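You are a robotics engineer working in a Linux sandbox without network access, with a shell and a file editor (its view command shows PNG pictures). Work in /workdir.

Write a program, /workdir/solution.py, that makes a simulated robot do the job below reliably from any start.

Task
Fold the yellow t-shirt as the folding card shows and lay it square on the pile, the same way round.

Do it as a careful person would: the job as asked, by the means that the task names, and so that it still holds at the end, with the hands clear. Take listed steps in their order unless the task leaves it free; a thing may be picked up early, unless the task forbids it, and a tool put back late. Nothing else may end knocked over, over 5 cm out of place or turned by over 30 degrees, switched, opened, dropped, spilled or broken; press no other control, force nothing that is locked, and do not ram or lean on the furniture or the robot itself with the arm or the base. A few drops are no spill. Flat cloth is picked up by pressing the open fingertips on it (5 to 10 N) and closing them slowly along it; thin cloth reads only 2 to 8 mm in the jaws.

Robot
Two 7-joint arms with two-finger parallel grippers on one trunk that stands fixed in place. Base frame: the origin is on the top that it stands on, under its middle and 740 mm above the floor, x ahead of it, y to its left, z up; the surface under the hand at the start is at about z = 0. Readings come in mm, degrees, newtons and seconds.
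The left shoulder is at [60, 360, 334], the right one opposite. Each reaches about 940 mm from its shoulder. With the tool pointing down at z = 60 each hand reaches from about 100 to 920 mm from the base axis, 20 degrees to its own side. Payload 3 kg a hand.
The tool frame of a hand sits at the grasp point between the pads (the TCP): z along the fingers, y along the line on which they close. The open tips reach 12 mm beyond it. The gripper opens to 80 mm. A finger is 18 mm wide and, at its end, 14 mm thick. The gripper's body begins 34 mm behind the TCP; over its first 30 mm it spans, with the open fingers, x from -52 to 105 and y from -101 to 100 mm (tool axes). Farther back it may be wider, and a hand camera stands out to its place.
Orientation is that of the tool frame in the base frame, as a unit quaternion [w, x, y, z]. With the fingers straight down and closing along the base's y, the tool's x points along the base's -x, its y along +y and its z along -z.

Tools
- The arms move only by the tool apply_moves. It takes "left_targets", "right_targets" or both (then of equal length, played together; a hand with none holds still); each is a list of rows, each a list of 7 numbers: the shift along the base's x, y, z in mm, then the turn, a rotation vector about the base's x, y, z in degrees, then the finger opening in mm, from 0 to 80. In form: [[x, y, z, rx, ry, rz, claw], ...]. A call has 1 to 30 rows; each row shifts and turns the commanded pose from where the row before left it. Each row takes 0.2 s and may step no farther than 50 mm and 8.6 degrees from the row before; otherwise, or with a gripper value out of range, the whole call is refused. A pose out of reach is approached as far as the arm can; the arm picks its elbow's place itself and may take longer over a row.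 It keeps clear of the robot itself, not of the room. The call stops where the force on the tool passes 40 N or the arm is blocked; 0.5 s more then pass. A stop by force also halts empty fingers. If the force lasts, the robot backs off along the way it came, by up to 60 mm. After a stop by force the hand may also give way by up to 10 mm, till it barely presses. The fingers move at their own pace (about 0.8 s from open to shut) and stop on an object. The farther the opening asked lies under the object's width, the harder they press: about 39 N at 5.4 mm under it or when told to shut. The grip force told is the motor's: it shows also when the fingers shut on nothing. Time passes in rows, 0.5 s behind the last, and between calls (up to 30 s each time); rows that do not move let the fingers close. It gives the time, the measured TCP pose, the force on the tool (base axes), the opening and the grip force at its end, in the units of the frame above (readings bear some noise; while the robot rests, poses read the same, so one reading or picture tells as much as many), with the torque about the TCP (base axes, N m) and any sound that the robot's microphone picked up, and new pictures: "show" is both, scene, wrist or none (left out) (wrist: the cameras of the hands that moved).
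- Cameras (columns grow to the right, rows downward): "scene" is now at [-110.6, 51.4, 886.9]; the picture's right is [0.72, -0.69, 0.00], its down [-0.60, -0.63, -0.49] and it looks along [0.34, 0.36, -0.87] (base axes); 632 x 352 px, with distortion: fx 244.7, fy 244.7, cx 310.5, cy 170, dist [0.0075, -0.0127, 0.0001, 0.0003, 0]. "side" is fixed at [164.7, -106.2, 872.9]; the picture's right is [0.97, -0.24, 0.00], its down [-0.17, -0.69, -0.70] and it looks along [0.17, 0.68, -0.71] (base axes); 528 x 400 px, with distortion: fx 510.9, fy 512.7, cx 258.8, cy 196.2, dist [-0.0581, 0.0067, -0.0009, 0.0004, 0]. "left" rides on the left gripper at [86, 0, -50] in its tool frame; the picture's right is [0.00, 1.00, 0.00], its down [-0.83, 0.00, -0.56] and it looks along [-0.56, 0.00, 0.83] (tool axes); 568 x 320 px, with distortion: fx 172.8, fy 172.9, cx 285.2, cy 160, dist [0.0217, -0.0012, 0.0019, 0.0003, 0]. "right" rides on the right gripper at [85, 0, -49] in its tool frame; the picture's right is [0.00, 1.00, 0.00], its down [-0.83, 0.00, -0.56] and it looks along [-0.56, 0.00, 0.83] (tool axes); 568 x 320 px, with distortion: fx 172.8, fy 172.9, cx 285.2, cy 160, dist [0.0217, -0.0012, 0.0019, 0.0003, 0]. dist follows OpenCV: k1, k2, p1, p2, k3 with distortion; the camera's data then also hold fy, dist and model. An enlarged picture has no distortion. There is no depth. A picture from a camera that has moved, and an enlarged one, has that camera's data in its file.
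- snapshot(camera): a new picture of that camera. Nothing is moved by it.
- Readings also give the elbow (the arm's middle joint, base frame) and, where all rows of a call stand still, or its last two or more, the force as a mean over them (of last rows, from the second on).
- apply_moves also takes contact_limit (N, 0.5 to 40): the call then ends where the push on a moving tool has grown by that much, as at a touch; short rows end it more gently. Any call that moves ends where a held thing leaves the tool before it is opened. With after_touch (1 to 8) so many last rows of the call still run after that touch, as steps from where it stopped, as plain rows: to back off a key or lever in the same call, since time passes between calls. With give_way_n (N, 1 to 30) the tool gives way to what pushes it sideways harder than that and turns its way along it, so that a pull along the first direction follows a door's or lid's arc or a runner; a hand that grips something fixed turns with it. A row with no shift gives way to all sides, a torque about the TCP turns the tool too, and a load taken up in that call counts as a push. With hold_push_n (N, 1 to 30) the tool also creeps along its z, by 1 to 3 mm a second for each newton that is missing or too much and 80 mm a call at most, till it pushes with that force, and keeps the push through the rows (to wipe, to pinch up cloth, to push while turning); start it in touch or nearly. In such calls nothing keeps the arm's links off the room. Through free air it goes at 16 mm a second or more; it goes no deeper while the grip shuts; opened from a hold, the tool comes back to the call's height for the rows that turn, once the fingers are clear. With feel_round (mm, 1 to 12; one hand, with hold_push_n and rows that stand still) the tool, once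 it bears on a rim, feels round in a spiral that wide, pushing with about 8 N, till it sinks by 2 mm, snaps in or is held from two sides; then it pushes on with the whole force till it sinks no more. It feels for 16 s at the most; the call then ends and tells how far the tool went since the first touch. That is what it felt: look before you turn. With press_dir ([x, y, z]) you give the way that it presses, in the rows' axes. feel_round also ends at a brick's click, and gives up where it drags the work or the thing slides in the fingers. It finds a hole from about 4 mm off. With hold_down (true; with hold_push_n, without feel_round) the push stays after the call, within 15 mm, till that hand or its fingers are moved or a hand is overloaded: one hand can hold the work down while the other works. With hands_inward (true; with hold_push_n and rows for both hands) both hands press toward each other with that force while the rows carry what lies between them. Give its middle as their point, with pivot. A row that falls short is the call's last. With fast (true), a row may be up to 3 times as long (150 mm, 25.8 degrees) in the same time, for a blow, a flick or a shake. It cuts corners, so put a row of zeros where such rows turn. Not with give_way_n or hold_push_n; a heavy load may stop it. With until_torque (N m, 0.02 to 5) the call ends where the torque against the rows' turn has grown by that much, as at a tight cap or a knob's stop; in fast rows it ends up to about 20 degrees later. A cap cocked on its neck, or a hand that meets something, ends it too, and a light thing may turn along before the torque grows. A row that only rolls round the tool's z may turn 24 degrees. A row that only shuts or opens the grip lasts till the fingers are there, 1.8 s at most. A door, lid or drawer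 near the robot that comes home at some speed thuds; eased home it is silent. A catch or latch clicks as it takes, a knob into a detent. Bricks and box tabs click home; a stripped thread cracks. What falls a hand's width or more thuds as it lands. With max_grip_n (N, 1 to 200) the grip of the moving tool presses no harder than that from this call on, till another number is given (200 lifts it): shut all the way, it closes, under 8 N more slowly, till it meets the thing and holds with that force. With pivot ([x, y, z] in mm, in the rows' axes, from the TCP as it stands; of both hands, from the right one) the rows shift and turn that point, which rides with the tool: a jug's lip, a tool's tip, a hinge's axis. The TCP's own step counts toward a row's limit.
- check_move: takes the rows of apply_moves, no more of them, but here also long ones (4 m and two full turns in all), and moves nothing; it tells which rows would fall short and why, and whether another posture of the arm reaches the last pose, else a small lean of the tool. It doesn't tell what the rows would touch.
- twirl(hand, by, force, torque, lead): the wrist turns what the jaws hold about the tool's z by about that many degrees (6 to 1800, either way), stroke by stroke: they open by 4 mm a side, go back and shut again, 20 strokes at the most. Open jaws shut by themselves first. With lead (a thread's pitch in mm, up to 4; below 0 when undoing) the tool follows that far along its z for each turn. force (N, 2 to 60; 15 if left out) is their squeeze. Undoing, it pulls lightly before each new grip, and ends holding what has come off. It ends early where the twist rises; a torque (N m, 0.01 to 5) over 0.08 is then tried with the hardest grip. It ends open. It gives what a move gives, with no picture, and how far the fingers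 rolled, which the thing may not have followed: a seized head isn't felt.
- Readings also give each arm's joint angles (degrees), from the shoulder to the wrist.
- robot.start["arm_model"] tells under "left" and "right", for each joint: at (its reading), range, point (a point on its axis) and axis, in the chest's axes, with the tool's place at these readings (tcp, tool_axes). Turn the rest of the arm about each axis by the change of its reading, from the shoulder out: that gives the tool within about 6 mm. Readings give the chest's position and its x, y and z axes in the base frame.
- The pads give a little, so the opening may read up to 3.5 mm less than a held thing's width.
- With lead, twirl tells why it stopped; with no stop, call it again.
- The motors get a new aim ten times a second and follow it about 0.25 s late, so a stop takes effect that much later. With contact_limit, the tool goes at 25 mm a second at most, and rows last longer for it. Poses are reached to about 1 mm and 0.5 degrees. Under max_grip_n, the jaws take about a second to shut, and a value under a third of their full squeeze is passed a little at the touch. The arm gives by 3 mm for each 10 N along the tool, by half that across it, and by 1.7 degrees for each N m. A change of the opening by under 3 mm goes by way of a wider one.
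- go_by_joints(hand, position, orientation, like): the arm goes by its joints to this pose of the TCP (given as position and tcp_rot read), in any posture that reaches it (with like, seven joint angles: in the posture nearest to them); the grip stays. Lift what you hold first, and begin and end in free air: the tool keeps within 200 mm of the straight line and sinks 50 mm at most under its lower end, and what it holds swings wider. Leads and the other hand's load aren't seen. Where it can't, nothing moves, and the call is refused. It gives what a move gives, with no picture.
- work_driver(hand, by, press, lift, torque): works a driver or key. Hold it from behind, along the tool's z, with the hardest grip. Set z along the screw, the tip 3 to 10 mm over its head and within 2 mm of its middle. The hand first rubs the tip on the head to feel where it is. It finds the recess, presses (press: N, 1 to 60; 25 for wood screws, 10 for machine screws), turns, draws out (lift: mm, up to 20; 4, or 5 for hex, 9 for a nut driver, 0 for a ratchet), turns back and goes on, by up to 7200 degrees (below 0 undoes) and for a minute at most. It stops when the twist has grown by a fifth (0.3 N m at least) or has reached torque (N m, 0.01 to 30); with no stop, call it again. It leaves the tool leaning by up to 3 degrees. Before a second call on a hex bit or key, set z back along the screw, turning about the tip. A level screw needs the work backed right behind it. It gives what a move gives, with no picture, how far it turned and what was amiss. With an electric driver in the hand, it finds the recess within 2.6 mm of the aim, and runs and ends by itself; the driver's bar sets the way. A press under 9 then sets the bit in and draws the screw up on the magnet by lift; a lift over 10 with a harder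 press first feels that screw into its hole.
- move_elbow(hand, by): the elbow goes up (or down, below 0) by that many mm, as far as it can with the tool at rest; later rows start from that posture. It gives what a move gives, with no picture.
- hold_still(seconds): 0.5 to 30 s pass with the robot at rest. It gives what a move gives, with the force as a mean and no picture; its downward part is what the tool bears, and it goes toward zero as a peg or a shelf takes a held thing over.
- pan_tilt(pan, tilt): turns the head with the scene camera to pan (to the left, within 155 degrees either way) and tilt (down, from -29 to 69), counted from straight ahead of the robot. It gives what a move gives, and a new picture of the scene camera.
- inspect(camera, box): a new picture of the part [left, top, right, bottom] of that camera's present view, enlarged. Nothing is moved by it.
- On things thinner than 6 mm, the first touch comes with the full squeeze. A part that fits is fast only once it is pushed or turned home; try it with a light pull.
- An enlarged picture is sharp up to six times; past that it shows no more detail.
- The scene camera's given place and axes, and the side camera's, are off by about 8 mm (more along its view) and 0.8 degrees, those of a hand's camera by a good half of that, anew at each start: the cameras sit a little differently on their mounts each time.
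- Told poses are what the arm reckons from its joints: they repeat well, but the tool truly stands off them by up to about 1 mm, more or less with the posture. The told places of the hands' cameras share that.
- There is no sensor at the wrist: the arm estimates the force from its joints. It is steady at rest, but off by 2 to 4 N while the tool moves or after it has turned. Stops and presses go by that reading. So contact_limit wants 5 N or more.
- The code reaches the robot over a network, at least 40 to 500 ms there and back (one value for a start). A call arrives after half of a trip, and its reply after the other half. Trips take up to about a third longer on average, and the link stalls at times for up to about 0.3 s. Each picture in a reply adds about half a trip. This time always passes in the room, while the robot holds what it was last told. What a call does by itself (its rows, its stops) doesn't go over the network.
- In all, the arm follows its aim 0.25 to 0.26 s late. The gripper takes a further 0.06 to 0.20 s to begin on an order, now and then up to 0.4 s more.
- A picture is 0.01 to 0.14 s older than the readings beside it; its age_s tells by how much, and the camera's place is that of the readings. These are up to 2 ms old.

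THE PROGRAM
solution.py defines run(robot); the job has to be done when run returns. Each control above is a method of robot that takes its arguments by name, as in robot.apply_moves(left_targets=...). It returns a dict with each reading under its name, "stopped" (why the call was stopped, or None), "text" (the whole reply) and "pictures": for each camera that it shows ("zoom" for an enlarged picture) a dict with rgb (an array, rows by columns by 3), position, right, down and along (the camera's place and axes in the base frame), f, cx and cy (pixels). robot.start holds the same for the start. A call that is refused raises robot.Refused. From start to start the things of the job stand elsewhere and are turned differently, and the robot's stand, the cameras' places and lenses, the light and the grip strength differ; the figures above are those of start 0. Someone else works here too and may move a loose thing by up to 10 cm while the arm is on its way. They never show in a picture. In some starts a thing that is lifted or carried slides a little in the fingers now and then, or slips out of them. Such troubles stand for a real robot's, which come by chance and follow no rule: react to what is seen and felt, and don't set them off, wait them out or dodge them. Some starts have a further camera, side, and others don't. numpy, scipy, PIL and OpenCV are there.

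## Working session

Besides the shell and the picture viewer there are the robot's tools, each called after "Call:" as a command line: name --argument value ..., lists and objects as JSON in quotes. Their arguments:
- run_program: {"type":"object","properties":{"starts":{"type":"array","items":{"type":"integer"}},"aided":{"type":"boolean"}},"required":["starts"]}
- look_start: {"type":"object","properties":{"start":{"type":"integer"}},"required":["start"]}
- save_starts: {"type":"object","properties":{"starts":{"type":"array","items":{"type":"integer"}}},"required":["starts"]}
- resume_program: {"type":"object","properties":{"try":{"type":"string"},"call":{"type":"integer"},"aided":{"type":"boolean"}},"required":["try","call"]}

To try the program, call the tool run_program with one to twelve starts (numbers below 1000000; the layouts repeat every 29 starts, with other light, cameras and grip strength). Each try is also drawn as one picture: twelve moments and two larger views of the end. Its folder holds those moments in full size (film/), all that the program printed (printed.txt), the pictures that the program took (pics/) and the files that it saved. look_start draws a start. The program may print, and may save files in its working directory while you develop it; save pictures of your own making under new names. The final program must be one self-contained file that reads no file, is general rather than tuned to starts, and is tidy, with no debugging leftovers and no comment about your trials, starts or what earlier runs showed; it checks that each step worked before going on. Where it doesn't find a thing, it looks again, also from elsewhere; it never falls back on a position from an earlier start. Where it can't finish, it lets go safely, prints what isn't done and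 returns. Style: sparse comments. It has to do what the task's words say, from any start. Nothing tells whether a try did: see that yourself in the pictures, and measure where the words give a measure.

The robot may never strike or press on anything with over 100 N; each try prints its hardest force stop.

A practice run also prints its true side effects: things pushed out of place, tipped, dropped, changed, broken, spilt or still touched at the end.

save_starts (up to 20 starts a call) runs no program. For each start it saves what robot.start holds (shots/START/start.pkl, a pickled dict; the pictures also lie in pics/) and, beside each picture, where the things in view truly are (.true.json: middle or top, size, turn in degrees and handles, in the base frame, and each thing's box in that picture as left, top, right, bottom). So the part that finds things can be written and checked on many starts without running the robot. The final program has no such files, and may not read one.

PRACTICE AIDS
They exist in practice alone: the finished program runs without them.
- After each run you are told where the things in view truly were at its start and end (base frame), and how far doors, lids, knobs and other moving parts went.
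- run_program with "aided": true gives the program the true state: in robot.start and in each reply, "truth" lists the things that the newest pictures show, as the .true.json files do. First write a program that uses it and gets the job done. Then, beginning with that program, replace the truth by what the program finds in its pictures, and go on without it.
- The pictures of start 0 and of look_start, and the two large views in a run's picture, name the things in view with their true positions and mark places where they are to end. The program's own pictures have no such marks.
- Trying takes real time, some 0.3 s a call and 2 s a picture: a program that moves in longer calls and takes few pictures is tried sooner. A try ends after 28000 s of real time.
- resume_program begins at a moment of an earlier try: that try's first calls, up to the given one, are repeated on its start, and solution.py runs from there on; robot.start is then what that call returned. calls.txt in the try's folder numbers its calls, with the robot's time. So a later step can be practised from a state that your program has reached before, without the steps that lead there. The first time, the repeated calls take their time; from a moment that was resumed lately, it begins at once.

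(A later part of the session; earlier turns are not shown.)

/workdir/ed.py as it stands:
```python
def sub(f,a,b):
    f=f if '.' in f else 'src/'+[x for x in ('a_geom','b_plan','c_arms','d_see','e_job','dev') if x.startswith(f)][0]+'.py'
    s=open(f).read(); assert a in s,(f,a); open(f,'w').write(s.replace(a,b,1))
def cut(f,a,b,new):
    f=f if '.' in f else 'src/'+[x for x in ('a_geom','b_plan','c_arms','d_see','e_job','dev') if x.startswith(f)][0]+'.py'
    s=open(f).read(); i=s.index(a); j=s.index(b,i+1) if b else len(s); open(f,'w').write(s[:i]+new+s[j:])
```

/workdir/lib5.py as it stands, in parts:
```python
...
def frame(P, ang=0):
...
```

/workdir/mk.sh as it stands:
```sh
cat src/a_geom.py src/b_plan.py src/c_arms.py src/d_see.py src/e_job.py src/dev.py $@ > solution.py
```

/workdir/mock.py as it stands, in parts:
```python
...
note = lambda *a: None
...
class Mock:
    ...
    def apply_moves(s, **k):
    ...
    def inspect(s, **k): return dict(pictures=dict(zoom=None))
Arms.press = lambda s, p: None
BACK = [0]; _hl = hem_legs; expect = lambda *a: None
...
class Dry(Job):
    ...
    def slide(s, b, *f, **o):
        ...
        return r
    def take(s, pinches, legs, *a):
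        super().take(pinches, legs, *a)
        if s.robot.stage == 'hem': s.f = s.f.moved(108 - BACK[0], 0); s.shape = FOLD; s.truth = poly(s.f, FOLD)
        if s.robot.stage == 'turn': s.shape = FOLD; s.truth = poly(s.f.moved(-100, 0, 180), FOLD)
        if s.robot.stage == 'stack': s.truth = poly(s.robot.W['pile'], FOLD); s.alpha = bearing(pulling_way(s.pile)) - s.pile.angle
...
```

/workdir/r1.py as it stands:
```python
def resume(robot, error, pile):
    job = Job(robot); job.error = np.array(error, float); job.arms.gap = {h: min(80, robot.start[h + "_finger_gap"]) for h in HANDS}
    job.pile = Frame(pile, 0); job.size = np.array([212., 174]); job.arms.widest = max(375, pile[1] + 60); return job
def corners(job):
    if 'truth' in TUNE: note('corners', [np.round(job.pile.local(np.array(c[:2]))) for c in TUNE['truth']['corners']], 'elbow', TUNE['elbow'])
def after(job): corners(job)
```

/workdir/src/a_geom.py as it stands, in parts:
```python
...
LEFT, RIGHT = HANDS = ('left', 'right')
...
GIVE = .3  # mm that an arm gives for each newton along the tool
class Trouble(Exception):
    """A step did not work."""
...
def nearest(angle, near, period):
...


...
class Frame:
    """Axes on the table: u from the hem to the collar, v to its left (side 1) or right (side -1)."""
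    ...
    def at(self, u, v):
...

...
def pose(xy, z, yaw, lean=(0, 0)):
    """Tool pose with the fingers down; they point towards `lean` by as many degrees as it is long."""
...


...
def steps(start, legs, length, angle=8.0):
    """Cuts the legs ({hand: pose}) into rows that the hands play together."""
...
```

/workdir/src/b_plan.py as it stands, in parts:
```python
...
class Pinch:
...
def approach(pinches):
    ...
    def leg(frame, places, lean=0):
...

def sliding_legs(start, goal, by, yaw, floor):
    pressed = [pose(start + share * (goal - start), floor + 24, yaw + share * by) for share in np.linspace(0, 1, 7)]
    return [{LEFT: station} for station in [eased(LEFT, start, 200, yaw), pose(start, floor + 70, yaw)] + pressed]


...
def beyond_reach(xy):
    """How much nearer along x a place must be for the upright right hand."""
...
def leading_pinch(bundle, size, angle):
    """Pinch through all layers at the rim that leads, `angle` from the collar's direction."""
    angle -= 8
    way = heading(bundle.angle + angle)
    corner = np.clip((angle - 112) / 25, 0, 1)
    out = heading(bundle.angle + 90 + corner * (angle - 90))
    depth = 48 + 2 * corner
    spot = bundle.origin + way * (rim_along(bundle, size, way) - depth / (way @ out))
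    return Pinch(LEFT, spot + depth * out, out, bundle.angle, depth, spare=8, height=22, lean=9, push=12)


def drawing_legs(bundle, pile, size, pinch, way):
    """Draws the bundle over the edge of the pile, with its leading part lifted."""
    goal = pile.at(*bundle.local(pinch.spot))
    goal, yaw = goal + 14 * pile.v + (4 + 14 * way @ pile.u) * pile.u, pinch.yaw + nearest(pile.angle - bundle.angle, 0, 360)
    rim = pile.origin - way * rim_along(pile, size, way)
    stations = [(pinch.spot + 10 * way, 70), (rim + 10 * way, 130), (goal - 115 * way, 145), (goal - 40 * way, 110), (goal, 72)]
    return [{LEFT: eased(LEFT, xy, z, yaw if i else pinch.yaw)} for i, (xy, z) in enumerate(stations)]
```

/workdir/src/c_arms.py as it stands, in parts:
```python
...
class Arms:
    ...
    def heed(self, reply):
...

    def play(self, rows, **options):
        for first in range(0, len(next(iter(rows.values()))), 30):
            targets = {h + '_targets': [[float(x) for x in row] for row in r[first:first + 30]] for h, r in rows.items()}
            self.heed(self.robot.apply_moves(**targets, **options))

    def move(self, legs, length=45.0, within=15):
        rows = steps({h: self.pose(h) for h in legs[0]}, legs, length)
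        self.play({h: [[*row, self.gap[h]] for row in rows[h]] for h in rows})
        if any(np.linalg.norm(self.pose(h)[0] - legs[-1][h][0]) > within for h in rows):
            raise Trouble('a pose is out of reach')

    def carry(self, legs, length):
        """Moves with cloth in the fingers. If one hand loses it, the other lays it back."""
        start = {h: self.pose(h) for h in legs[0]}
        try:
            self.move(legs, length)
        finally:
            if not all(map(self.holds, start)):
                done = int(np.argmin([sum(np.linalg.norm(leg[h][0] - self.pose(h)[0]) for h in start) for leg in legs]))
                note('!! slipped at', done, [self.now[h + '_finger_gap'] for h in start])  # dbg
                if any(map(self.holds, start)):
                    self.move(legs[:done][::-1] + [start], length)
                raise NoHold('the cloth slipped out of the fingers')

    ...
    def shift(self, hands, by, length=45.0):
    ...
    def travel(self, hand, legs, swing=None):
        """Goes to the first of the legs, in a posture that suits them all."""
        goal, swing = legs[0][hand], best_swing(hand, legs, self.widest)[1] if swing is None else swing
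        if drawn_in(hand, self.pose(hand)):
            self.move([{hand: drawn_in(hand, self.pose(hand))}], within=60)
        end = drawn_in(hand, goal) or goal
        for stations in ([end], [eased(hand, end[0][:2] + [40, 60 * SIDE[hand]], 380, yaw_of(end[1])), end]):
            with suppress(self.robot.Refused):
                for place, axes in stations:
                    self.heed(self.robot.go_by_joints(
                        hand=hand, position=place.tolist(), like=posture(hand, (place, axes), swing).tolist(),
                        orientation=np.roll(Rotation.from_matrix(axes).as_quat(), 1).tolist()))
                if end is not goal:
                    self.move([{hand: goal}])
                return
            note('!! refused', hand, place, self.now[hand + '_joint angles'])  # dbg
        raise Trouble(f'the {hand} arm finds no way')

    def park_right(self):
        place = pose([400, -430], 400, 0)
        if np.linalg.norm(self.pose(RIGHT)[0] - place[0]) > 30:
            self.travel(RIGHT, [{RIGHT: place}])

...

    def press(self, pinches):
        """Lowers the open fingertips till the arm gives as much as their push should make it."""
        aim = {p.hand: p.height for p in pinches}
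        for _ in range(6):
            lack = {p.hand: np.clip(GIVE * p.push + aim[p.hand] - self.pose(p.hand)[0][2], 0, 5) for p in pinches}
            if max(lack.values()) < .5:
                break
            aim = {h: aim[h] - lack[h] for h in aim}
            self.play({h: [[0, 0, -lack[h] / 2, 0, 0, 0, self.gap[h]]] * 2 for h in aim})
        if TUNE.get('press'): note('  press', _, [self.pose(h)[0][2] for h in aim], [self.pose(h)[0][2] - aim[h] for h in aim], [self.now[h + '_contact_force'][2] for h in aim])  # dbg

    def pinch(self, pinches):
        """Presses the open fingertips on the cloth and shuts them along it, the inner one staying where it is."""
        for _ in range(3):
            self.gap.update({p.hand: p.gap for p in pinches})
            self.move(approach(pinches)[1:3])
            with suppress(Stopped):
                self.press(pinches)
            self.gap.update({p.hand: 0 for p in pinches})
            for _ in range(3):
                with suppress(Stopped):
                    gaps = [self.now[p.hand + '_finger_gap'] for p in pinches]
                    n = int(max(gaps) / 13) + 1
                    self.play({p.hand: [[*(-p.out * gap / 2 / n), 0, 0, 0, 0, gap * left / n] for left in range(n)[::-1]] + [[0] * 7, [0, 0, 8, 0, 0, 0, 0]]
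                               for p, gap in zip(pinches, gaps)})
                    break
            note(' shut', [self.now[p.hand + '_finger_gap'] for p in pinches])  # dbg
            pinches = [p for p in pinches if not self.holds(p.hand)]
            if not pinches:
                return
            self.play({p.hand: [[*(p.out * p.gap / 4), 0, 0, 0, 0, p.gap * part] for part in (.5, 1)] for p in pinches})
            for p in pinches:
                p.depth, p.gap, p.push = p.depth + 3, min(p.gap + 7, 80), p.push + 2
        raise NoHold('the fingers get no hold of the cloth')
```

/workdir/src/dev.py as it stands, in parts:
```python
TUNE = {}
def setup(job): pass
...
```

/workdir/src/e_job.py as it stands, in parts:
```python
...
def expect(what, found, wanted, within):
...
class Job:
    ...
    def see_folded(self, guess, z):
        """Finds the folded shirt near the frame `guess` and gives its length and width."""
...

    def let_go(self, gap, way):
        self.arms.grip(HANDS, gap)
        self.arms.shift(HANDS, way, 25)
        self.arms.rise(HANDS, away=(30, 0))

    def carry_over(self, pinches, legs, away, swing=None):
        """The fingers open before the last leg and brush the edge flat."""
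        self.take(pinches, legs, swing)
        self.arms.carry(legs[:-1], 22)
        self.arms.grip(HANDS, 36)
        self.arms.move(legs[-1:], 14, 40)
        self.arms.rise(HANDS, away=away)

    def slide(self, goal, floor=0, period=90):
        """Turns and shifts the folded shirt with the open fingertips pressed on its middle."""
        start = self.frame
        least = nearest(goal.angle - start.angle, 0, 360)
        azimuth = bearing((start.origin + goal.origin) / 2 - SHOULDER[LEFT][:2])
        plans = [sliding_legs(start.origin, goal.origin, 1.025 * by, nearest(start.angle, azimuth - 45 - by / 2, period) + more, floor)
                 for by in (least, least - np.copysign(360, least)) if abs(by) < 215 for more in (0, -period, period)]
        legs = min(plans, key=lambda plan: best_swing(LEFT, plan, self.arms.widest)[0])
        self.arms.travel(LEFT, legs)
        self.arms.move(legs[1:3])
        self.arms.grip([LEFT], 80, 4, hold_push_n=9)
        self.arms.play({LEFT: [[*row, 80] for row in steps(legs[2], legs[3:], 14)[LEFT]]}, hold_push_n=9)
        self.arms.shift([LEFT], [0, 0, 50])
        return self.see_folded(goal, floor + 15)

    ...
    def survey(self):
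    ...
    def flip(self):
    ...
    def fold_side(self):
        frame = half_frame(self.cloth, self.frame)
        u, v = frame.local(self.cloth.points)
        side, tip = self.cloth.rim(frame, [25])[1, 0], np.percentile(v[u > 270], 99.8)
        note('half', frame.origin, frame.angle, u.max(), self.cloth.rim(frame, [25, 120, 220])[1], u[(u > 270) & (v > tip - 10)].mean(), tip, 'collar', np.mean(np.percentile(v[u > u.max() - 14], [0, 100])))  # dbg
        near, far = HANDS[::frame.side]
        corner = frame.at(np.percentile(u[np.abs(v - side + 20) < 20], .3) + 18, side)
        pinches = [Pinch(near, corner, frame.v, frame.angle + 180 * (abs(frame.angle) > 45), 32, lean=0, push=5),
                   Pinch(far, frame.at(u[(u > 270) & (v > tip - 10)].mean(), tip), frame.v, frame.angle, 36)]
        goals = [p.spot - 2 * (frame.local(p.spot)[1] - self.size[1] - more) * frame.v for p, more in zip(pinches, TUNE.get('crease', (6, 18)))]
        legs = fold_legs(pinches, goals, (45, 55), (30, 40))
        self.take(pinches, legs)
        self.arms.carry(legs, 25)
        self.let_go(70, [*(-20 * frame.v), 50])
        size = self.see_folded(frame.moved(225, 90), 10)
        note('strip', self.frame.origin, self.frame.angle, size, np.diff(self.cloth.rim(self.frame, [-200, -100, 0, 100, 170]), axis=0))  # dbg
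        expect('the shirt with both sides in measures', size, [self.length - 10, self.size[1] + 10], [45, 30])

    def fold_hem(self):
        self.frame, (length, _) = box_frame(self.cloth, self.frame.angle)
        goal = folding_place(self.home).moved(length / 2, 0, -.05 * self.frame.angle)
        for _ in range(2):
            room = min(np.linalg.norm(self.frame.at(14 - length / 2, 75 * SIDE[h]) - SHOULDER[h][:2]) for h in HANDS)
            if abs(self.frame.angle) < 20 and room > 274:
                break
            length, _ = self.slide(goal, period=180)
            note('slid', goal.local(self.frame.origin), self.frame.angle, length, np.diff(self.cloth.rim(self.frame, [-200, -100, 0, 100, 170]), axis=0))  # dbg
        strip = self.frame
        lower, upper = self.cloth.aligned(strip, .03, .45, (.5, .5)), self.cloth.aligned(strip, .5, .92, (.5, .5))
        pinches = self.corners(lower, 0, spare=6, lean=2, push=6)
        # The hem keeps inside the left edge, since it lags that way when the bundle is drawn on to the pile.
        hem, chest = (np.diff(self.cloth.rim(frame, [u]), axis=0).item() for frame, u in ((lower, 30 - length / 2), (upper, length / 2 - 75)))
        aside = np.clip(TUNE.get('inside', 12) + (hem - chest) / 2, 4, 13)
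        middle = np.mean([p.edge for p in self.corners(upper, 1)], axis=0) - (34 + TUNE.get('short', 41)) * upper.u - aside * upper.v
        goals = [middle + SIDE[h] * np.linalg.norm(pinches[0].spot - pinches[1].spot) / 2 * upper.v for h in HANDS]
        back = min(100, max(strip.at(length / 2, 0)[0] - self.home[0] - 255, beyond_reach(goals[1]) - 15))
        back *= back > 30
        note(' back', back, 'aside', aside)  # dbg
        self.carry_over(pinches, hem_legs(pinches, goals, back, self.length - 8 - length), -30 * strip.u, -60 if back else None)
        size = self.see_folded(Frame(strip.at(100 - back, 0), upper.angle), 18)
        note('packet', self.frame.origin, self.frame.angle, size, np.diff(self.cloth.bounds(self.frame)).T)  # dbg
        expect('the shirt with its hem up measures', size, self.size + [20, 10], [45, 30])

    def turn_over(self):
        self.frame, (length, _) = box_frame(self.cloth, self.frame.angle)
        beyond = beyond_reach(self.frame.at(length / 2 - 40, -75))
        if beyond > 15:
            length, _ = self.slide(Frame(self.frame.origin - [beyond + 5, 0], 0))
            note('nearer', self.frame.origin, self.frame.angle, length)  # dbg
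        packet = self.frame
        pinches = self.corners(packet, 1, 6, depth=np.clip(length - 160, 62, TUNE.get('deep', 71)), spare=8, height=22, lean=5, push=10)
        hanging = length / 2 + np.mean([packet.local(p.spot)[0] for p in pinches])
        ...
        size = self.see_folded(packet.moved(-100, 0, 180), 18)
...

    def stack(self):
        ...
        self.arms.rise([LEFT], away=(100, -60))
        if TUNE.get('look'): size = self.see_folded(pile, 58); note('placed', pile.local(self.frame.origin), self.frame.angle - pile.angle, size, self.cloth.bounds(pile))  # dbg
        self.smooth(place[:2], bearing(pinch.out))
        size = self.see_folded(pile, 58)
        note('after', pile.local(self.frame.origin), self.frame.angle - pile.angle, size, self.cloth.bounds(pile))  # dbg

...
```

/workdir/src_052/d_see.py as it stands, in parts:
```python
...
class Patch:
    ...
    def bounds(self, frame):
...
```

```bash
cd /workdir; cp -r src src_058; cat > e20.py <<'E'
from ed import *
cut('c', "    def play(self, rows", "    def carry(", '''    def play(self, rows, **options):
        for first in range(0, len(next(iter(rows.values()))), 30):
            targets = {h + '_targets': [[float(x) for x in row] for row in r[first:first + 30]] for h, r in rows.items()}
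            self.heed(self.robot.apply_moves(**targets, **options))
            if 'short by' in self.now['text']:
                break

    def distances(self, legs):
        return [max(np.linalg.norm(leg[h][0] - self.pose(h)[0]) for h in leg) for leg in legs]

    def move(self, legs, length=45.0, within=15):
        """Goes through the legs, leaving out one at which an arm falls short."""
        for _ in range(3):
            rows = steps({h: self.pose(h) for h in legs[0]}, legs, length)
            self.play({h: [[*row, self.gap[h]] for row in rows[h]] for h in rows})
            left = self.distances(legs)
            if left[-1] < within:
                return
            legs = legs[np.argmin(left) + 1:] or legs[-1:]
        raise Trouble('a pose is out of reach')

''')
sub('c', "done = int(np.argmin([sum(np.linalg.norm(leg[h][0] - self.pose(h)[0]) for h in start) for leg in legs]))", "done = np.argmin(self.distances(legs))")
cut('c', "                if end is not goal:", "    def park_right", '''                break
            note('!! refused', hand, place, self.now[hand + '_joint angles'])  # dbg
        if self.distances([{hand: goal}])[0] > 10:
            self.move([{hand: end}, {hand: goal}], within=50)

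''')
cut('c', "    def press(self", "    def pinch(", '''    def press(self, aim, push):
        """Lowers the open fingertips from the heights last aimed at, till the arms give as they should under `push`."""
        for _ in range(6):
            lack = {h: np.clip(GIVE * push[h] + aim[h] - self.pose(h)[0][2], 0, 5) for h in aim}
            if max(lack.values()) < .5:
                break
            aim = {h: aim[h] - lack[h] for h in aim}
            self.play({h: [[0, 0, -lack[h] / 2, 0, 0, 0, self.gap[h]]] * 2 for h in aim})
        if TUNE.get('press'): note('  press', _, [self.pose(h)[0][2] for h in aim], [self.pose(h)[0][2] - aim[h] for h in aim], [self.now[h + '_contact_force'][2] for h in aim])  # dbg

''')
sub('c', "self.press(pinches)", "self.press({p.hand: p.height for p in pinches}, {p.hand: p.push for p in pinches})")
cut('e', "    def take(", "    def let_go", '''    def take(self, pinches, legs, swings=None):
        for p in sorted(pinches, key=lambda p: p.hand):
            self.arms.travel(p.hand, approach(pinches) + legs, (swings or {}).get(p.hand))
        self.arms.pinch(pinches)

''')
sub('e', "def carry_over(self, pinches, legs, away, swing=None):", "def carry_over(self, pinches, legs, away, swings=None):")
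sub('e', "self.take(pinches, legs, swing)", "self.take(pinches, legs, swings)")
sub('e', "self.arms.move(legs[-1:], 14, 40)", "self.arms.move(legs[-1:], 14, 90)")
sub('e', "-60 if back else None)", "{LEFT: -60} if back else None)")
sub('e', """        self.take(pinches, legs)
        self.arms.carry(legs, 25)""", """        self.take(pinches, legs, {far: 40})
        self.arms.carry(legs, 25)""")
cut('e', "        self.arms.move(legs[1:3])\n", "        self.arms.shift([LEFT], [0, 0, 50])", '''        with suppress(Stopped):
            self.arms.move(legs[1:3])
            self.arms.press({LEFT: legs[2][LEFT][0][2]}, {LEFT: 8})
        with suppress(Stopped):
            self.arms.play({LEFT: [[*row, 80] for row in steps(legs[2], legs[3:], 14)[LEFT]]}, hold_push_n=9)
''')
sub('e', "def slide(self, goal, floor=0, period=90):", "def slide(self, goal, period=90):")
sub('e', ", azimuth - 45 - by / 2, period) + more, floor)", ", azimuth - 45 - by / 2, period) + more)")
sub('e', "self.see_folded(goal, floor + 15)", "self.see_folded(goal, 15)")
sub('b', "def sliding_legs(start, goal, by, yaw, floor):", "def sliding_legs(start, goal, by, yaw):")
sub('b', "floor + 24", "24"); sub('b', "floor + 70", "70")
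sub('e', """        beyond = beyond_reach(self.frame.at(length / 2 - 40, -75))
        if beyond > 15:
            length, _ = self.slide(Frame(self.frame.origin - [beyond + 5, 0], 0))""", """        if beyond_reach(self.frame.at(length / 2 - 40, -75)) > 15:
            length, _ = self.slide(Frame(self.frame.origin - [beyond_reach(self.frame.origin + [length / 2 - 40, -75]), 0], 0))""")
sub('b', "    angle -= 8\n", "    angle -= np.interp(angle, [118, 130], [11, 7])\n")
sub('b', """    goal, yaw = goal + 14 * pile.v + (4 + 14 * way @ pile.u) * pile.u, pinch.yaw + nearest(pile.angle - bundle.angle, 0, 360)
""", """    goal += (4 + 14 * way @ pile.u) * pile.u + np.interp(-way @ pile.u, [0, .5], [9, 15]) * pile.v
    yaw = pinch.yaw + nearest(pile.angle - bundle.angle, 0, 360)
""")
sub('e', """size, self.cloth.bounds(pile))  # dbg

    def smooth""", """size, self.cloth.bounds(pile))  # dbg
        expect("the edges stand off the pile's by", self.cloth.bounds(pile) * [-1, 1] - self.size[:, None] / 2, 0, 25)

    def smooth""")
sub('mock.py', "Arms.press = lambda s, p: None", "Arms.press = lambda s, *p: None")
E
python e20.py; sh mk.sh r1.py; (echo 0 7 1 8 2 3 4 6 9 17 21 25 27 | xargs -n1 -P2 python mock.py)
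```

```text
7 [-50. 450.] a 132 back 100 {'turnr': 9, 'stackl': 9} flip rfan=11 | side ljointJ=-1247 rjointJ=-36 rleaf=8 rjoint=-36 ljoint=-1247 | hemS clothfront=-16 | hem rleaf=-11 | turn rfan=9 rleaf=7
0 [  0. 450.] a 132 back 100 {'turnr': 9, 'stackl': 9} side ljointJ=-1139 rjointJ=-9 rjoint=-9 ljoint=-1139 lreach=-25 | turn rbase=5 | stackS ljoint=10
8 [0. 0.] a 100 back 0 {'stackl': 9} 
1 [  0. 300.] a 106 back 63 {'turnr': 6, 'stackl': 9} flip armsJ=13 arms=8 | side lleaf=0 rfan=2 | turn rleaf=7
2 [0. 0.] a 140 back 0 {'stackl': 9} stack lwall=-12 | smooth lwall=3
3 [   0. -100.] a 96 back 0 {'stackl': 9} flip lwallJ=-0 lpole=-7 rcard=3 | side lwallJ=13 lpile=11 rcard=13 | hem arms=9 lfront=7 rfront=7 | turn lfront=9
4 [  0. 100.] a 103 back 0 {'stackl': 9} side lleaf=1 | hem arms=6
6 [  0. 200.] a 130 back 0 {'stackl': 9} flip rpole=14 | side lleaf=6 | hem arms=9 lfront=-1 rleaf=6 rfront=-1 | turn lfrontJ=1 rleaf=-6 rfront=9 lfront=1
9 [  0. 300.] a 120 back 63 {'turnr': 6, 'stackl': 9} flip armsJ=13 arms=8 | side lleaf=0 rfan=2 | turn rleaf=7
17 [   0. -100.] a 90 back 0 {'stackl': 9} flip lwallJ=-0 lpole=-7 | side lwallJ=13 lpile=13 rcard=7 | hem arms=9 lfront=7 rfront=7 | turn lfront=9
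21 [  0. 300.] a 140 back 63 {'turnr': 6, 'stackl': 9} flip armsJ=13 arms=8 | side lleaf=0 rfan=2 | turn rleaf=7
25 [  0. 100.] a 140 back 0 {'stackl': 9} side lleaf=1 | hem arms=6 | stack lwall=-3
27 [  0. 200.] a 137 back 0 {'stackl': 9} flip rfan=13 | side lleaf=-10 rfan=2 | hem arms=9 lfront=2 rleaf=5 rfront=2 | turn lfrontJ=3 rleaf=-8 rfront=11 lfront=3
```

```bash
cd /workdir; sed -i 's/self.take(pinches, legs, {far: 40})/self.take(pinches, legs, {far: TUNE.get("sw", 40)} if abs(frame.angle) < 45 else None)/' src/e_job.py; sed -i 's/^TUNE = {}/TUNE = {}/' src/dev.py; cat > m9.py <<'E'
import sys
exec(open('mock.py').read().split("if __name__")[0])
for n in map(int, sys.argv[1:]):
  for sw in (0, 40):
    TUNE['sw'] = sw
    r = Mock(n); j = Dry(r); j.survey(); j.flip(); j.fold_side()
    print(n, sw, r.W['o'], ' '.join(f'{k}={v:.0f}' for k, v in r.M['side'].items() if v < 40), np.round(r.q[LEFT]))
E
(echo 0 7 1 8 3 4 6 27 | xargs -n1 -P2 python m9.py)
```

```text
0 0 [  0. 450.] rjointJ=-9 rleaf=36 rjoint=-9 [-11. -10.   0. 117.  -5.  97. -11.]
0 40 [  0. 450.] rjointJ=-9 rleaf=36 rjoint=-9 [-11. -10.   0. 117.  -5.  97. -11.]
7 0 [-50. 450.] lfrontJ=32 rjointJ=-36 rleaf=8 rjoint=-36 lfront=32 [ -9. -16.   0. 124.  -4.  97.  -9.]
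7 40 [-50. 450.] lfrontJ=32 rjointJ=-36 rleaf=8 rjoint=-36 lfront=32 [ -9. -16.   0. 124.  -4.  97.  -9.]
1 0 [  0. 300.] lleaf=0 rfan=2 [  9.   3.   0. 102.   4. 100.   9.]
1 40 [  0. 300.] lleaf=0 rfan=2 [  9.   3.   0. 102.   4. 100.   9.]
8 0 [0. 0.] armsJ=33 arms=31 lleaf=19 rpole=39 [ 31.  16.   0.  85.  13. 100.  31.]
8 40 [0. 0.] lleaf=19 rpole=39 [ 31.  16.   0.  85.  13. 100.  31.]
3 0 [   0. -100.] lwallJ=13 lpile=11 lwall=30 lpole=28 rcard=13 [ 40.  36.   0.  55.  16. 108.  42.]
3 40 [   0. -100.] lwallJ=13 lpile=11 lwall=30 lpole=28 rcard=13 [ 40.  36.   0.  55.  16. 108.  42.]
4 0 [  0. 100.] lleaf=1 rfan=37 [ 24.  12.   0.  91.  10. 100.  24.]
4 40 [  0. 100.] lleaf=1 rfan=37 [ 24.  12.   0.  91.  10. 100.  24.]
6 0 [  0. 200.] lleaf=6 rfan=23 [17.  5.  0. 99.  7. 99. 17.]
6 40 [  0. 200.] lleaf=6 rfan=23 [17.  5.  0. 99.  7. 99. 17.]
27 0 [  0. 200.] lleaf=-10 rfan=2 [ 19.   8.   0.  96.   8. 100.  19.]
27 40 [  0. 200.] lleaf=-10 rfan=2 [ 19.   8.   0.  96.   8. 100.  19.]
```

```bash
cd /workdir; sed -i 's/TUNE.get("sw", 40)/40/' src/e_job.py; sh mk.sh r1.py; python -m pyflakes solution.py 2>/dev/null | head; (echo 0 7 8 | xargs -n1 -P2 python mock.py)
```

```text
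0 [  0. 450.] a 132 back 100 {'turnr': 9, 'stackl': 9} side rjointJ=-9 rjoint=-9 | turn rbase=5 | stackS ljoint=10
7 [-50. 450.] a 132 back 100 {'turnr': 9, 'stackl': 9} flip rfan=11 | side rjointJ=-36 rleaf=8 rjoint=-36 | hemS clothfront=-16 | hem rleaf=-11 | turn rfan=9 rleaf=7
8 [0. 0.] a 100 back 0 {'stackl': 9} 
```

Call:
run_program --starts '[435,442,443,436,438,441,462,456,460,447,453,461]'

```text
start 435: the program ran to its end; ended at 264 s after 125 calls; force stops 0; side effects: none; picture: runs/061_start435/film.png
truly, at the start (base frame, mm): yellow t-shirt middle [436.0, 451.0, 2.0], its own corners (two of the hem, then the upper outer ends) [[193.0, 600.0, 2.0], [217.0, 268.0, 2.0], [568.0, 207.0, 3.0], [533.0, 710.0, 3.0]], the middle of its top edge [638.0, 465.0, 2.0], 100% lying open; leaflet middle [689.0, -50.0, 133.0], turned -90.0 degrees; black thumb nut middle [436.0, -46.0, 70.0], turned -90.0 degrees; small wire guard middle [350.0, 40.0, 77.0], turned -90.0 degrees; spinner nut middle [350.0, 40.0, 61.0], turned -90.0 degrees; cracked propeller middle [350.0, 40.0, 40.0], turned -70.0 degrees; exhaust fan middle [350.0, 40.0, 37.0], turned -90.0 degrees; black thumb nut middle [264.0, 126.0, 70.0], turned -90.0 degrees; scrap tray middle [472.0, -200.0, 13.0], turned -90.0 degrees; folded red t-shirt middle [275.0, 783.0, 31.0], turned -83.0 degrees
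truly, at the end (base frame, mm): yellow t-shirt middle [270.0, 790.0, 52.0], its own corners (two of the hem, then the upper outer ends) [[364.0, 846.0, 52.0], [386.0, 778.0, 49.0], [305.0, 798.0, 59.0], [301.0, 765.0, 48.0]], the middle of its top edge [366.0, 813.0, 48.0], 28% lying open; folded red t-shirt middle [275.0, 783.0, 31.0], turned -83.0 degrees; folded blue t-shirt middle [287.0, 792.0, 10.0], turned -85.0 degrees; worm shaft middle [390.0, -640.0, 19.0], turned -90.0 degrees; shaft rest middle [390.0, -640.0, 11.0], turned -90.0 degrees

start 442: the program ran to its end; ended at 294 s after 138 calls; force stops 1, the hardest at 43 N; side effects: none; picture: runs/061_start442/film.png
truly, at the start (base frame, mm): yellow t-shirt middle [402.0, 425.0, 2.0], its own corners (two of the hem, then the upper outer ends) [[161.0, 578.0, 2.0], [181.0, 245.0, 2.0], [532.0, 180.0, 3.0], [502.0, 684.0, 3.0]], the middle of its top edge [605.0, 437.0, 2.0], 100% lying open; leaflet middle [639.0, -50.0, 133.0], turned -90.0 degrees; small wire guard middle [300.0, 40.0, 77.0], turned -90.0 degrees; spinner nut middle [300.0, 40.0, 61.0], turned -90.0 degrees; cracked propeller middle [300.0, 40.0, 40.0], turned -70.0 degrees; exhaust fan middle [300.0, 40.0, 37.0], turned -90.0 degrees; folded red t-shirt middle [274.0, 839.0, 31.0], turned -56.0 degrees; black thumb nut middle [214.0, 126.0, 70.0], turned -90.0 degrees; folded blue t-shirt middle [279.0, 844.0, 10.0], turned -59.0 degrees
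truly, at the end (base frame, mm): yellow t-shirt middle [307.0, 786.0, 39.0], its own corners (two of the hem, then the upper outer ends) [[363.0, 670.0, 2.0], [443.0, 710.0, 13.0], [386.0, 789.0, 21.0], [319.0, 837.0, 43.0]], the middle of its top edge [337.0, 919.0, 43.0], 34% lying open; folded red t-shirt middle [262.0, 851.0, 31.0], turned -59.0 degrees; folded blue t-shirt middle [276.0, 846.0, 10.0], turned -59.0 degrees
Not done: lay it square on the pile (the edges stand off the pile's by: [[-20.   5.]
 [124.  18.]] mm, where 0 were expected)

start 443: the program ran to its end; ended at 247 s after 100 calls; force stops 0; side effects: none; picture: runs/061_start443/film.png
truly, at the start (base frame, mm): yellow t-shirt middle [436.0, 0.0, 2.0], its own corners (two of the hem, then the upper outer ends) [[193.0, 150.0, 2.0], [217.0, -182.0, 2.0], [568.0, -243.0, 3.0], [533.0, 260.0, 3.0]], the middle of its top edge [639.0, 15.0, 2.0], 100% lying open; small wire guard middle [350.0, -410.0, 77.0], turned -90.0 degrees; black thumb nut middle [436.0, -496.0, 70.0], turned -90.0 degrees; cracked propeller middle [350.0, -410.0, 40.0], turned -70.0 degrees; exhaust fan middle [350.0, -410.0, 37.0], turned -90.0 degrees; leaflet middle [689.0, -500.0, 133.0], turned -90.0 degrees; black thumb nut middle [264.0, -324.0, 70.0], turned -90.0 degrees; folded red t-shirt middle [422.0, 392.0, 31.0], turned -78.0 degrees; folded blue t-shirt middle [432.0, 404.0, 10.0], turned -81.0 degrees; folding card middle [684.0, 407.0, 107.0], turned -92.0 degrees
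truly, at the end (base frame, mm): yellow t-shirt middle [417.0, 394.0, 53.0], its own corners (two of the hem, then the upper outer ends) [[506.0, 456.0, 52.0], [509.0, 408.0, 48.0], [407.0, 412.0, 59.0], [445.0, 387.0, 48.0]], the middle of its top edge [519.0, 418.0, 50.0], 26% lying open; small wire guard middle [350.0, -410.0, 77.0], turned -90.0 degrees; black thumb nut middle [436.0, -496.0, 70.0], turned -90.0 degrees; cracked propeller middle [350.0, -410.0, 40.0], turned -70.0 degrees; exhaust fan middle [350.0, -410.0, 37.0], turned -90.0 degrees; black thumb nut middle [264.0, -324.0, 70.0], turned -90.0 degrees; folded red t-shirt middle [422.0, 392.0, 31.0], turned -78.0 degrees; folding card middle [684.0, 407.0, 107.0], turned -92.0 degrees; folded blue t-shirt middle [432.0, 404.0, 10.0], turned -81.0 degrees; leaflet middle [689.0, -500.0, 133.0], turned -90.0 degrees

start 436: the program ran to its end; ended at 238 s after 119 calls; force stops 0; side effects: none; picture: runs/061_start436/film.png
truly, at the start (base frame, mm): yellow t-shirt middle [436.0, 301.0, 2.0], its own corners (two of the hem, then the upper outer ends) [[193.0, 450.0, 2.0], [217.0, 118.0, 2.0], [568.0, 57.0, 3.0], [533.0, 560.0, 3.0]], the middle of its top edge [638.0, 315.0, 2.0], 100% lying open; folded red t-shirt middle [249.0, 595.0, 31.0], turned -64.0 degrees; folded blue t-shirt middle [256.0, 601.0, 10.0], turned -67.0 degrees; leaflet middle [689.0, -200.0, 133.0], turned -90.0 degrees; small wire guard middle [350.0, -110.0, 77.0], turned -90.0 degrees; spinner nut middle [350.0, -110.0, 61.0], turned -90.0 degrees; folding card middle [657.0, 755.0, 107.0], turned -91.0 degrees; cracked propeller middle [350.0, -110.0, 40.0], turned -70.0 degrees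; exhaust fan middle [350.0, -110.0, 37.0], turned -90.0 degrees; black thumb nut middle [264.0, -24.0, 70.0], turned -90.0 degrees
truly, at the end (base frame, mm): yellow t-shirt middle [264.0, 570.0, 47.0], its own corners (two of the hem, then the upper outer ends) [[378.0, 547.0, 44.0], [364.0, 492.0, 11.0], [319.0, 536.0, 60.0], [263.0, 618.0, 44.0]], the middle of its top edge [345.0, 615.0, 60.0], 33% lying open; folded red t-shirt middle [249.0, 595.0, 31.0], turned -64.0 degrees; folded blue t-shirt middle [256.0, 601.0, 10.0], turned -67.0 degrees; black thumb nut middle [436.0, -196.0, 70.0], turned -90.0 degrees
Not done: lay it square on the pile (the edges stand off the pile's by: [[ 8. 17.]
 [78. 21.]] mm, where 0 were expected)

start 438: the program ran to its end; ended at 217 s after 112 calls; force stops 0; side effects: none; picture: runs/061_start438/film.png
truly, at the start (base frame, mm): yellow t-shirt middle [436.0, -99.0, 2.0], its own corners (two of the hem, then the upper outer ends) [[193.0, 50.0, 2.0], [217.0, -282.0, 2.0], [568.0, -343.0, 3.0], [533.0, 160.0, 3.0]], the middle of its top edge [639.0, -85.0, 2.0], 100% lying open; small wire guard middle [350.0, -510.0, 77.0], turned -90.0 degrees; black thumb nut middle [436.0, -596.0, 70.0], turned -90.0 degrees; spinner nut middle [350.0, -510.0, 61.0], turned -90.0 degrees; cracked propeller middle [350.0, -510.0, 40.0], turned -70.0 degrees; exhaust fan middle [350.0, -510.0, 37.0], turned -90.0 degrees; leaflet middle [689.0, -600.0, 133.0], turned -90.0 degrees; black thumb nut middle [264.0, -424.0, 70.0], turned -90.0 degrees; folding card middle [657.0, 333.0, 107.0], turned -94.0 degrees; scrap tray middle [472.0, -750.0, 13.0], turned -90.0 degrees; folded red t-shirt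 middle [273.0, 224.0, 31.0], turned -96.0 degrees; new propeller middle [270.0, -735.0, 13.0], turned -93.0 degrees
truly, at the end (base frame, mm): yellow t-shirt middle [248.0, 228.0, 55.0], its own corners (two of the hem, then the upper outer ends) [[340.0, 252.0, 54.0], [335.0, 201.0, 51.0], [280.0, 243.0, 46.0], [262.0, 198.0, 62.0]], the middle of its top edge [352.0, 232.0, 43.0], 26% lying open; small wire guard middle [350.0, -510.0, 77.0], turned -90.0 degrees; spinner nut middle [350.0, -510.0, 61.0], turned -90.0 degrees; black thumb nut middle [264.0, -424.0, 70.0], turned -90.0 degrees; black thumb nut middle [436.0, -596.0, 70.0], turned -90.0 degrees; folded red t-shirt middle [273.0, 224.0, 31.0], turned -96.0 degrees; cracked propeller middle [350.0, -510.0, 40.0], turned -70.0 degrees; exhaust fan middle [350.0, -510.0, 37.0], turned -90.0 degrees; folded blue t-shirt middle [283.0, 221.0, 10.0], turned -98.0 degrees

start 441: the program ran to its end; ended at 259 s after 113 calls; force stops 0; side effects: none; picture: runs/061_start441/film.png
truly, at the start (base frame, mm): yellow t-shirt middle [436.0, 200.0, 2.0], its own corners (two of the hem, then the upper outer ends) [[193.0, 350.0, 2.0], [217.0, 18.0, 2.0], [568.0, -43.0, 3.0], [533.0, 460.0, 3.0]], the middle of its top edge [639.0, 215.0, 2.0], 100% lying open; folded red t-shirt middle [250.0, 525.0, 31.0], turned -88.0 degrees; folded blue t-shirt middle [260.0, 529.0, 10.0], turned -91.0 degrees; small wire guard middle [350.0, -210.0, 77.0], turned -90.0 degrees; black thumb nut middle [264.0, -124.0, 70.0], turned -90.0 degrees; spinner nut middle [350.0, -210.0, 61.0], turned -90.0 degrees; cracked propeller middle [350.0, -210.0, 40.0], turned -70.0 degrees;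 exhaust fan middle [350.0, -210.0, 37.0], turned -90.0 degrees; black thumb nut middle [436.0, -296.0, 70.0], turned -90.0 degrees; leaflet middle [689.0, -300.0, 133.0], turned -90.0 degrees; folding card middle [651.0, 645.0, 107.0], turned -93.0 degrees
truly, at the end (base frame, mm): yellow t-shirt middle [234.0, 520.0, 53.0], its own corners (two of the hem, then the upper outer ends) [[328.0, 546.0, 51.0], [332.0, 498.0, 49.0], [259.0, 532.0, 69.0], [255.0, 490.0, 50.0]], the middle of its top edge [332.0, 510.0, 48.0], 26% lying open; black thumb nut middle [436.0, -296.0, 70.0], turned -90.0 degrees; folded red t-shirt middle [250.0, 525.0, 31.0], turned -88.0 degrees; folded blue t-shirt middle [260.0, 529.0, 10.0], turned -91.0 degrees; small wire guard middle [350.0, -210.0, 77.0], turned -90.0 degrees; scrap tray middle [472.0, -450.0, 13.0], turned -90.0 degrees; spinner nut middle [350.0, -210.0, 61.0], turned -90.0 degrees; new propeller middle [270.0, -435.0, 13.0], turned -93.0 degrees; cracked propeller middle [350.0, -210.0, 40.0], turned -70.0 degrees; exhaust fan middle [350.0, -210.0, 37.0], turned -90.0 degrees; leaflet middle [689.0, -300.0, 133.0], turned -90.0 degrees

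start 462: the program ran to its end; ended at 261 s after 113 calls; force stops 1, the hardest at 40 N; side effects: none; picture: runs/061_start462/film.png
truly, at the start (base frame, mm): yellow t-shirt middle [452.0, 176.0, 2.0], its own corners (two of the hem, then the upper outer ends) [[210.0, 326.0, 2.0], [232.0, -6.0, 2.0], [584.0, -68.0, 3.0], [549.0, 435.0, 3.0]], the middle of its top edge [654.0, 189.0, 2.0], 100% lying open; folded red t-shirt middle [263.0, 511.0, 31.0], turned -95.0 degrees; small wire guard middle [350.0, -210.0, 77.0], turned -90.0 degrees; folded blue t-shirt middle [273.0, 510.0, 10.0], turned -97.0 degrees; spinner nut middle [350.0, -210.0, 61.0], turned -90.0 degrees; black thumb nut middle [264.0, -124.0, 70.0], turned -90.0 degrees; cracked propeller middle [350.0, -210.0, 40.0], turned -70.0 degrees; exhaust fan middle [350.0, -210.0, 37.0], turned -90.0 degrees; folding card middle [629.0, 644.0, 107.0], turned -99.0 degrees; black thumb nut middle [436.0, -296.0, 70.0], turned -90.0 degrees; leaflet middle [689.0, -300.0, 133.0], turned -90.0 degrees
truly, at the end (base frame, mm): yellow t-shirt middle [246.0, 509.0, 53.0], its own corners (two of the hem, then the upper outer ends) [[344.0, 528.0, 51.0], [342.0, 476.0, 58.0], [282.0, 514.0, 69.0], [284.0, 472.0, 50.0]], the middle of its top edge [348.0, 491.0, 57.0], 26% lying open; black thumb nut middle [436.0, -296.0, 70.0], turned -90.0 degrees; folded red t-shirt middle [263.0, 511.0, 31.0], turned -95.0 degrees; folded blue t-shirt middle [273.0, 510.0, 10.0], turned -97.0 degrees; small wire guard middle [350.0, -210.0, 77.0], turned -90.0 degrees; scrap tray middle [472.0, -450.0, 13.0], turned -90.0 degrees; spinner nut middle [350.0, -210.0, 61.0],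 turned -90.0 degrees; new propeller middle [270.0, -435.0, 13.0], turned -93.0 degrees; cracked propeller middle [350.0, -210.0, 40.0], turned -70.0 degrees; exhaust fan middle [350.0, -210.0, 37.0], turned -90.0 degrees; leaflet middle [690.0, -300.0, 133.0], turned -90.0 degrees

start 456: the program ran to its end; ended at 246 s after 113 calls; force stops 0; side effects: none; picture: runs/061_start456/film.png
truly, at the start (base frame, mm): yellow t-shirt middle [436.0, 300.0, 2.0], its own corners (two of the hem, then the upper outer ends) [[193.0, 450.0, 2.0], [217.0, 118.0, 2.0], [568.0, 57.0, 3.0], [533.0, 560.0, 3.0]], the middle of its top edge [639.0, 315.0, 2.0], 100% lying open; folded red t-shirt middle [260.0, 601.0, 31.0], turned -119.0 degrees; small wire guard middle [350.0, -110.0, 77.0], turned -90.0 degrees; folded blue t-shirt middle [268.0, 604.0, 10.0], turned -122.0 degrees; cracked propeller middle [350.0, -110.0, 40.0], turned -70.0 degrees; black thumb nut middle [436.0, -196.0, 70.0], turned -90.0 degrees; black thumb nut middle [264.0, -24.0, 70.0], turned -90.0 degrees; exhaust fan middle [350.0, -110.0, 37.0], turned -90.0 degrees; leaflet middle [689.0, -200.0, 133.0], turned -90.0 degrees; folding card middle [649.0, 738.0, 107.0], turned -94.0 degrees
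truly, at the end (base frame, mm): yellow t-shirt middle [258.0, 609.0, 53.0], its own corners (two of the hem, then the upper outer ends) [[357.0, 575.0, 52.0], [323.0, 556.0, 47.0], [269.0, 629.0, 64.0], [276.0, 571.0, 47.0]], the middle of its top edge [352.0, 572.0, 53.0], 28% lying open; folded red t-shirt middle [260.0, 601.0, 31.0], turned -119.0 degrees; folded blue t-shirt middle [268.0, 604.0, 10.0], turned -122.0 degrees; black thumb nut middle [436.0, -196.0, 70.0], turned -90.0 degrees; scrap tray middle [472.0, -350.0, 13.0], turned -90.0 degrees; new propeller middle [270.0, -335.0, 13.0], turned -93.0 degrees

start 460: the program ran to its end; ended at 253 s after 112 calls; force stops 0; side effects: none; picture: runs/061_start460/film.png
truly, at the start (base frame, mm): yellow t-shirt middle [436.0, 101.0, 2.0], its own corners (two of the hem, then the upper outer ends) [[193.0, 250.0, 2.0], [217.0, -82.0, 2.0], [568.0, -143.0, 3.0], [533.0, 360.0, 3.0]], the middle of its top edge [638.0, 115.0, 2.0], 100% lying open; folding card middle [586.0, 550.0, 107.0], turned -90.0 degrees; leaflet middle [689.0, -400.0, 133.0], turned -90.0 degrees; folded red t-shirt middle [298.0, 485.0, 31.0], turned -116.0 degrees; folded blue t-shirt middle [307.0, 489.0, 10.0], turned -119.0 degrees; small wire guard middle [350.0, -310.0, 77.0], turned -90.0 degrees; black thumb nut middle [436.0, -396.0, 70.0], turned -90.0 degrees; cracked propeller middle [350.0, -310.0, 40.0], turned -70.0 degrees; exhaust fan middle [350.0, -310.0, 37.0], turned -90.0 degrees; black thumb nut middle [264.0, -224.0, 70.0], turned -90.0 degrees
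truly, at the end (base frame, mm): yellow t-shirt middle [289.0, 486.0, 54.0], its own corners (two of the hem, then the upper outer ends) [[384.0, 473.0, 51.0], [357.0, 420.0, 48.0], [314.0, 515.0, 67.0], [305.0, 447.0, 47.0]], the middle of its top edge [375.0, 425.0, 48.0], 27% lying open; black thumb nut middle [436.0, -396.0, 70.0], turned -90.0 degrees; small wire guard middle [350.0, -310.0, 77.0], turned -90.0 degrees; folded red t-shirt middle [298.0, 485.0, 31.0], turned -116.0 degrees; cracked propeller middle [350.0, -310.0, 40.0], turned -70.0 degrees; exhaust fan middle [350.0, -310.0, 37.0], turned -90.0 degrees; folded blue t-shirt middle [307.0, 489.0, 10.0], turned -119.0 degrees; folding card middle [586.0, 550.0, 107.0], turned -90.0 degrees; black thumb nut middle [264.0, -224.0, 70.0], turned -90.0 degrees; scrap tray middle [472.0, -550.0, 13.0], turned -90.0 degrees; new propeller middle [270.0, -535.0, 13.0], turned -93.0 degrees; leaflet middle [689.0, -400.0, 133.0], turned -90.0 degrees

start 447: the program ran to its end; ended at 212 s after 102 calls; force stops 0; side effects: none; picture: runs/061_start447/film.png
truly, at the start (base frame, mm): yellow t-shirt middle [436.0, 0.0, 2.0], its own corners (two of the hem, then the upper outer ends) [[193.0, 150.0, 2.0], [217.0, -182.0, 2.0], [568.0, -243.0, 3.0], [533.0, 260.0, 3.0]], the middle of its top edge [639.0, 15.0, 2.0], 100% lying open; folding card middle [642.0, 457.0, 107.0], turned -88.0 degrees; small wire guard middle [350.0, -410.0, 77.0], turned -90.0 degrees; leaflet middle [689.0, -500.0, 133.0], turned -90.0 degrees; spinner nut middle [350.0, -410.0, 61.0], turned -90.0 degrees; black thumb nut middle [436.0, -496.0, 70.0], turned -90.0 degrees; cracked propeller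 middle [350.0, -410.0, 40.0], turned -70.0 degrees; exhaust fan middle [350.0, -410.0, 37.0], turned -90.0 degrees; folded red t-shirt middle [342.0, 416.0, 31.0], turned -102.0 degrees; black thumb nut middle [264.0, -324.0, 70.0], turned -90.0 degrees; folded blue t-shirt middle [351.0, 415.0, 10.0], turned -105.0 degrees
truly, at the end (base frame, mm): yellow t-shirt middle [336.0, 421.0, 53.0], its own corners (two of the hem, then the upper outer ends) [[435.0, 443.0, 51.0], [427.0, 393.0, 52.0], [361.0, 432.0, 69.0], [366.0, 393.0, 49.0]], the middle of its top edge [438.0, 388.0, 64.0], 26% lying open; small wire guard middle [350.0, -410.0, 77.0], turned -90.0 degrees; black thumb nut middle [436.0, -496.0, 70.0], turned -90.0 degrees; spinner nut middle [350.0, -410.0, 61.0], turned -90.0 degrees; cracked propeller middle [350.0, -410.0, 40.0], turned -70.0 degrees; exhaust fan middle [350.0, -410.0, 37.0], turned -90.0 degrees; black thumb nut middle [264.0, -324.0, 70.0], turned -90.0 degrees; folded red t-shirt middle [342.0, 416.0, 31.0], turned -102.0 degrees; folded blue t-shirt middle [351.0, 415.0, 10.0], turned -105.0 degrees; folding card middle [642.0, 457.0, 107.0], turned -88.0 degrees; leaflet middle [689.0, -500.0, 133.0], turned -90.0 degrees

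start 453: the program ran to its end; ended at 244 s after 114 calls; force stops 0; side effects: none; picture: runs/061_start453/film.png
truly, at the start (base frame, mm): yellow t-shirt middle [436.0, 201.0, 2.0], its own corners (two of the hem, then the upper outer ends) [[193.0, 350.0, 2.0], [217.0, 18.0, 2.0], [568.0, -43.0, 3.0], [533.0, 460.0, 3.0]], the middle of its top edge [638.0, 215.0, 2.0], 100% lying open; folding card middle [657.0, 605.0, 107.0], turned -86.0 degrees; folded red t-shirt middle [258.0, 563.0, 31.0], turned -89.0 degrees; leaflet middle [689.0, -300.0, 133.0], turned -90.0 degrees; folded blue t-shirt middle [268.0, 566.0, 10.0], turned -92.0 degrees; small wire guard middle [350.0, -210.0, 77.0], turned -90.0 degrees; exhaust fan middle [350.0, -210.0, 37.0], turned -90.0 degrees; black thumb nut middle [264.0, -124.0, 70.0], turned -90.0 degrees
truly, at the end (base frame, mm): yellow t-shirt middle [248.0, 559.0, 53.0], its own corners (two of the hem, then the upper outer ends) [[334.0, 595.0, 50.0], [326.0, 538.0, 47.0], [275.0, 582.0, 62.0], [279.0, 530.0, 47.0]], the middle of its top edge [347.0, 557.0, 49.0], 27% lying open; black thumb nut middle [436.0, -296.0, 70.0], turned -90.0 degrees; folded red t-shirt middle [258.0, 563.0, 31.0], turned -89.0 degrees; folded blue t-shirt middle [268.0, 566.0, 10.0], turned -92.0 degrees; small wire guard middle [350.0, -210.0, 77.0], turned -90.0 degrees; scrap tray middle [472.0, -450.0, 13.0], turned -90.0 degrees; spinner nut middle [350.0, -210.0, 61.0], turned -90.0 degrees; new propeller middle [270.0, -435.0, 13.0], turned -93.0 degrees; cracked propeller middle [350.0, -210.0, 40.0], turned -70.0 degrees; exhaust fan middle [350.0, -210.0, 37.0], turned -90.0 degrees; leaflet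 middle [689.0, -300.0, 133.0], turned -90.0 degrees

start 461: the program ran to its end; ended at 223 s after 109 calls; force stops 0; side effects: none; picture: runs/061_start461/film.png
truly, at the start (base frame, mm): yellow t-shirt middle [436.0, -100.0, 2.0], its own corners (two of the hem, then the upper outer ends) [[193.0, 50.0, 2.0], [217.0, -282.0, 2.0], [568.0, -343.0, 3.0], [533.0, 160.0, 3.0]], the middle of its top edge [639.0, -85.0, 2.0], 100% lying open; folding card middle [638.0, 337.0, 107.0], turned -95.0 degrees; leaflet middle [689.0, -600.0, 133.0], turned -90.0 degrees; small wire guard middle [350.0, -510.0, 77.0], turned -90.0 degrees; black thumb nut middle [436.0, -596.0, 70.0], turned -90.0 degrees; cracked propeller middle [350.0, -510.0, 40.0], turned -70.0 degrees; exhaust fan middle [350.0, -510.0, 37.0], turned -90.0 degrees; black thumb nut middle [264.0, -424.0, 70.0], turned -90.0 degrees; folded red t-shirt middle [284.0, 239.0, 31.0], turned -101.0 degrees; folded blue t-shirt middle [294.0, 237.0, 10.0], turned -103.0 degrees
truly, at the end (base frame, mm): yellow t-shirt middle [264.0, 242.0, 54.0], its own corners (two of the hem, then the upper outer ends) [[359.0, 254.0, 50.0], [342.0, 185.0, 52.0], [305.0, 250.0, 46.0], [289.0, 215.0, 64.0]], the middle of its top edge [360.0, 212.0, 46.0], 26% lying open; small wire guard middle [350.0, -510.0, 77.0], turned -90.0 degrees; black thumb nut middle [264.0, -424.0, 70.0], turned -90.0 degrees; black thumb nut middle [436.0, -596.0, 70.0], turned -90.0 degrees; folded red t-shirt middle [284.0, 239.0, 31.0], turned -101.0 degrees; cracked propeller middle [350.0, -510.0, 40.0], turned -70.0 degrees; exhaust fan middle [350.0, -510.0, 37.0], turned -90.0 degrees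; folded blue t-shirt middle [294.0, 237.0, 10.0], turned -103.0 degrees
```

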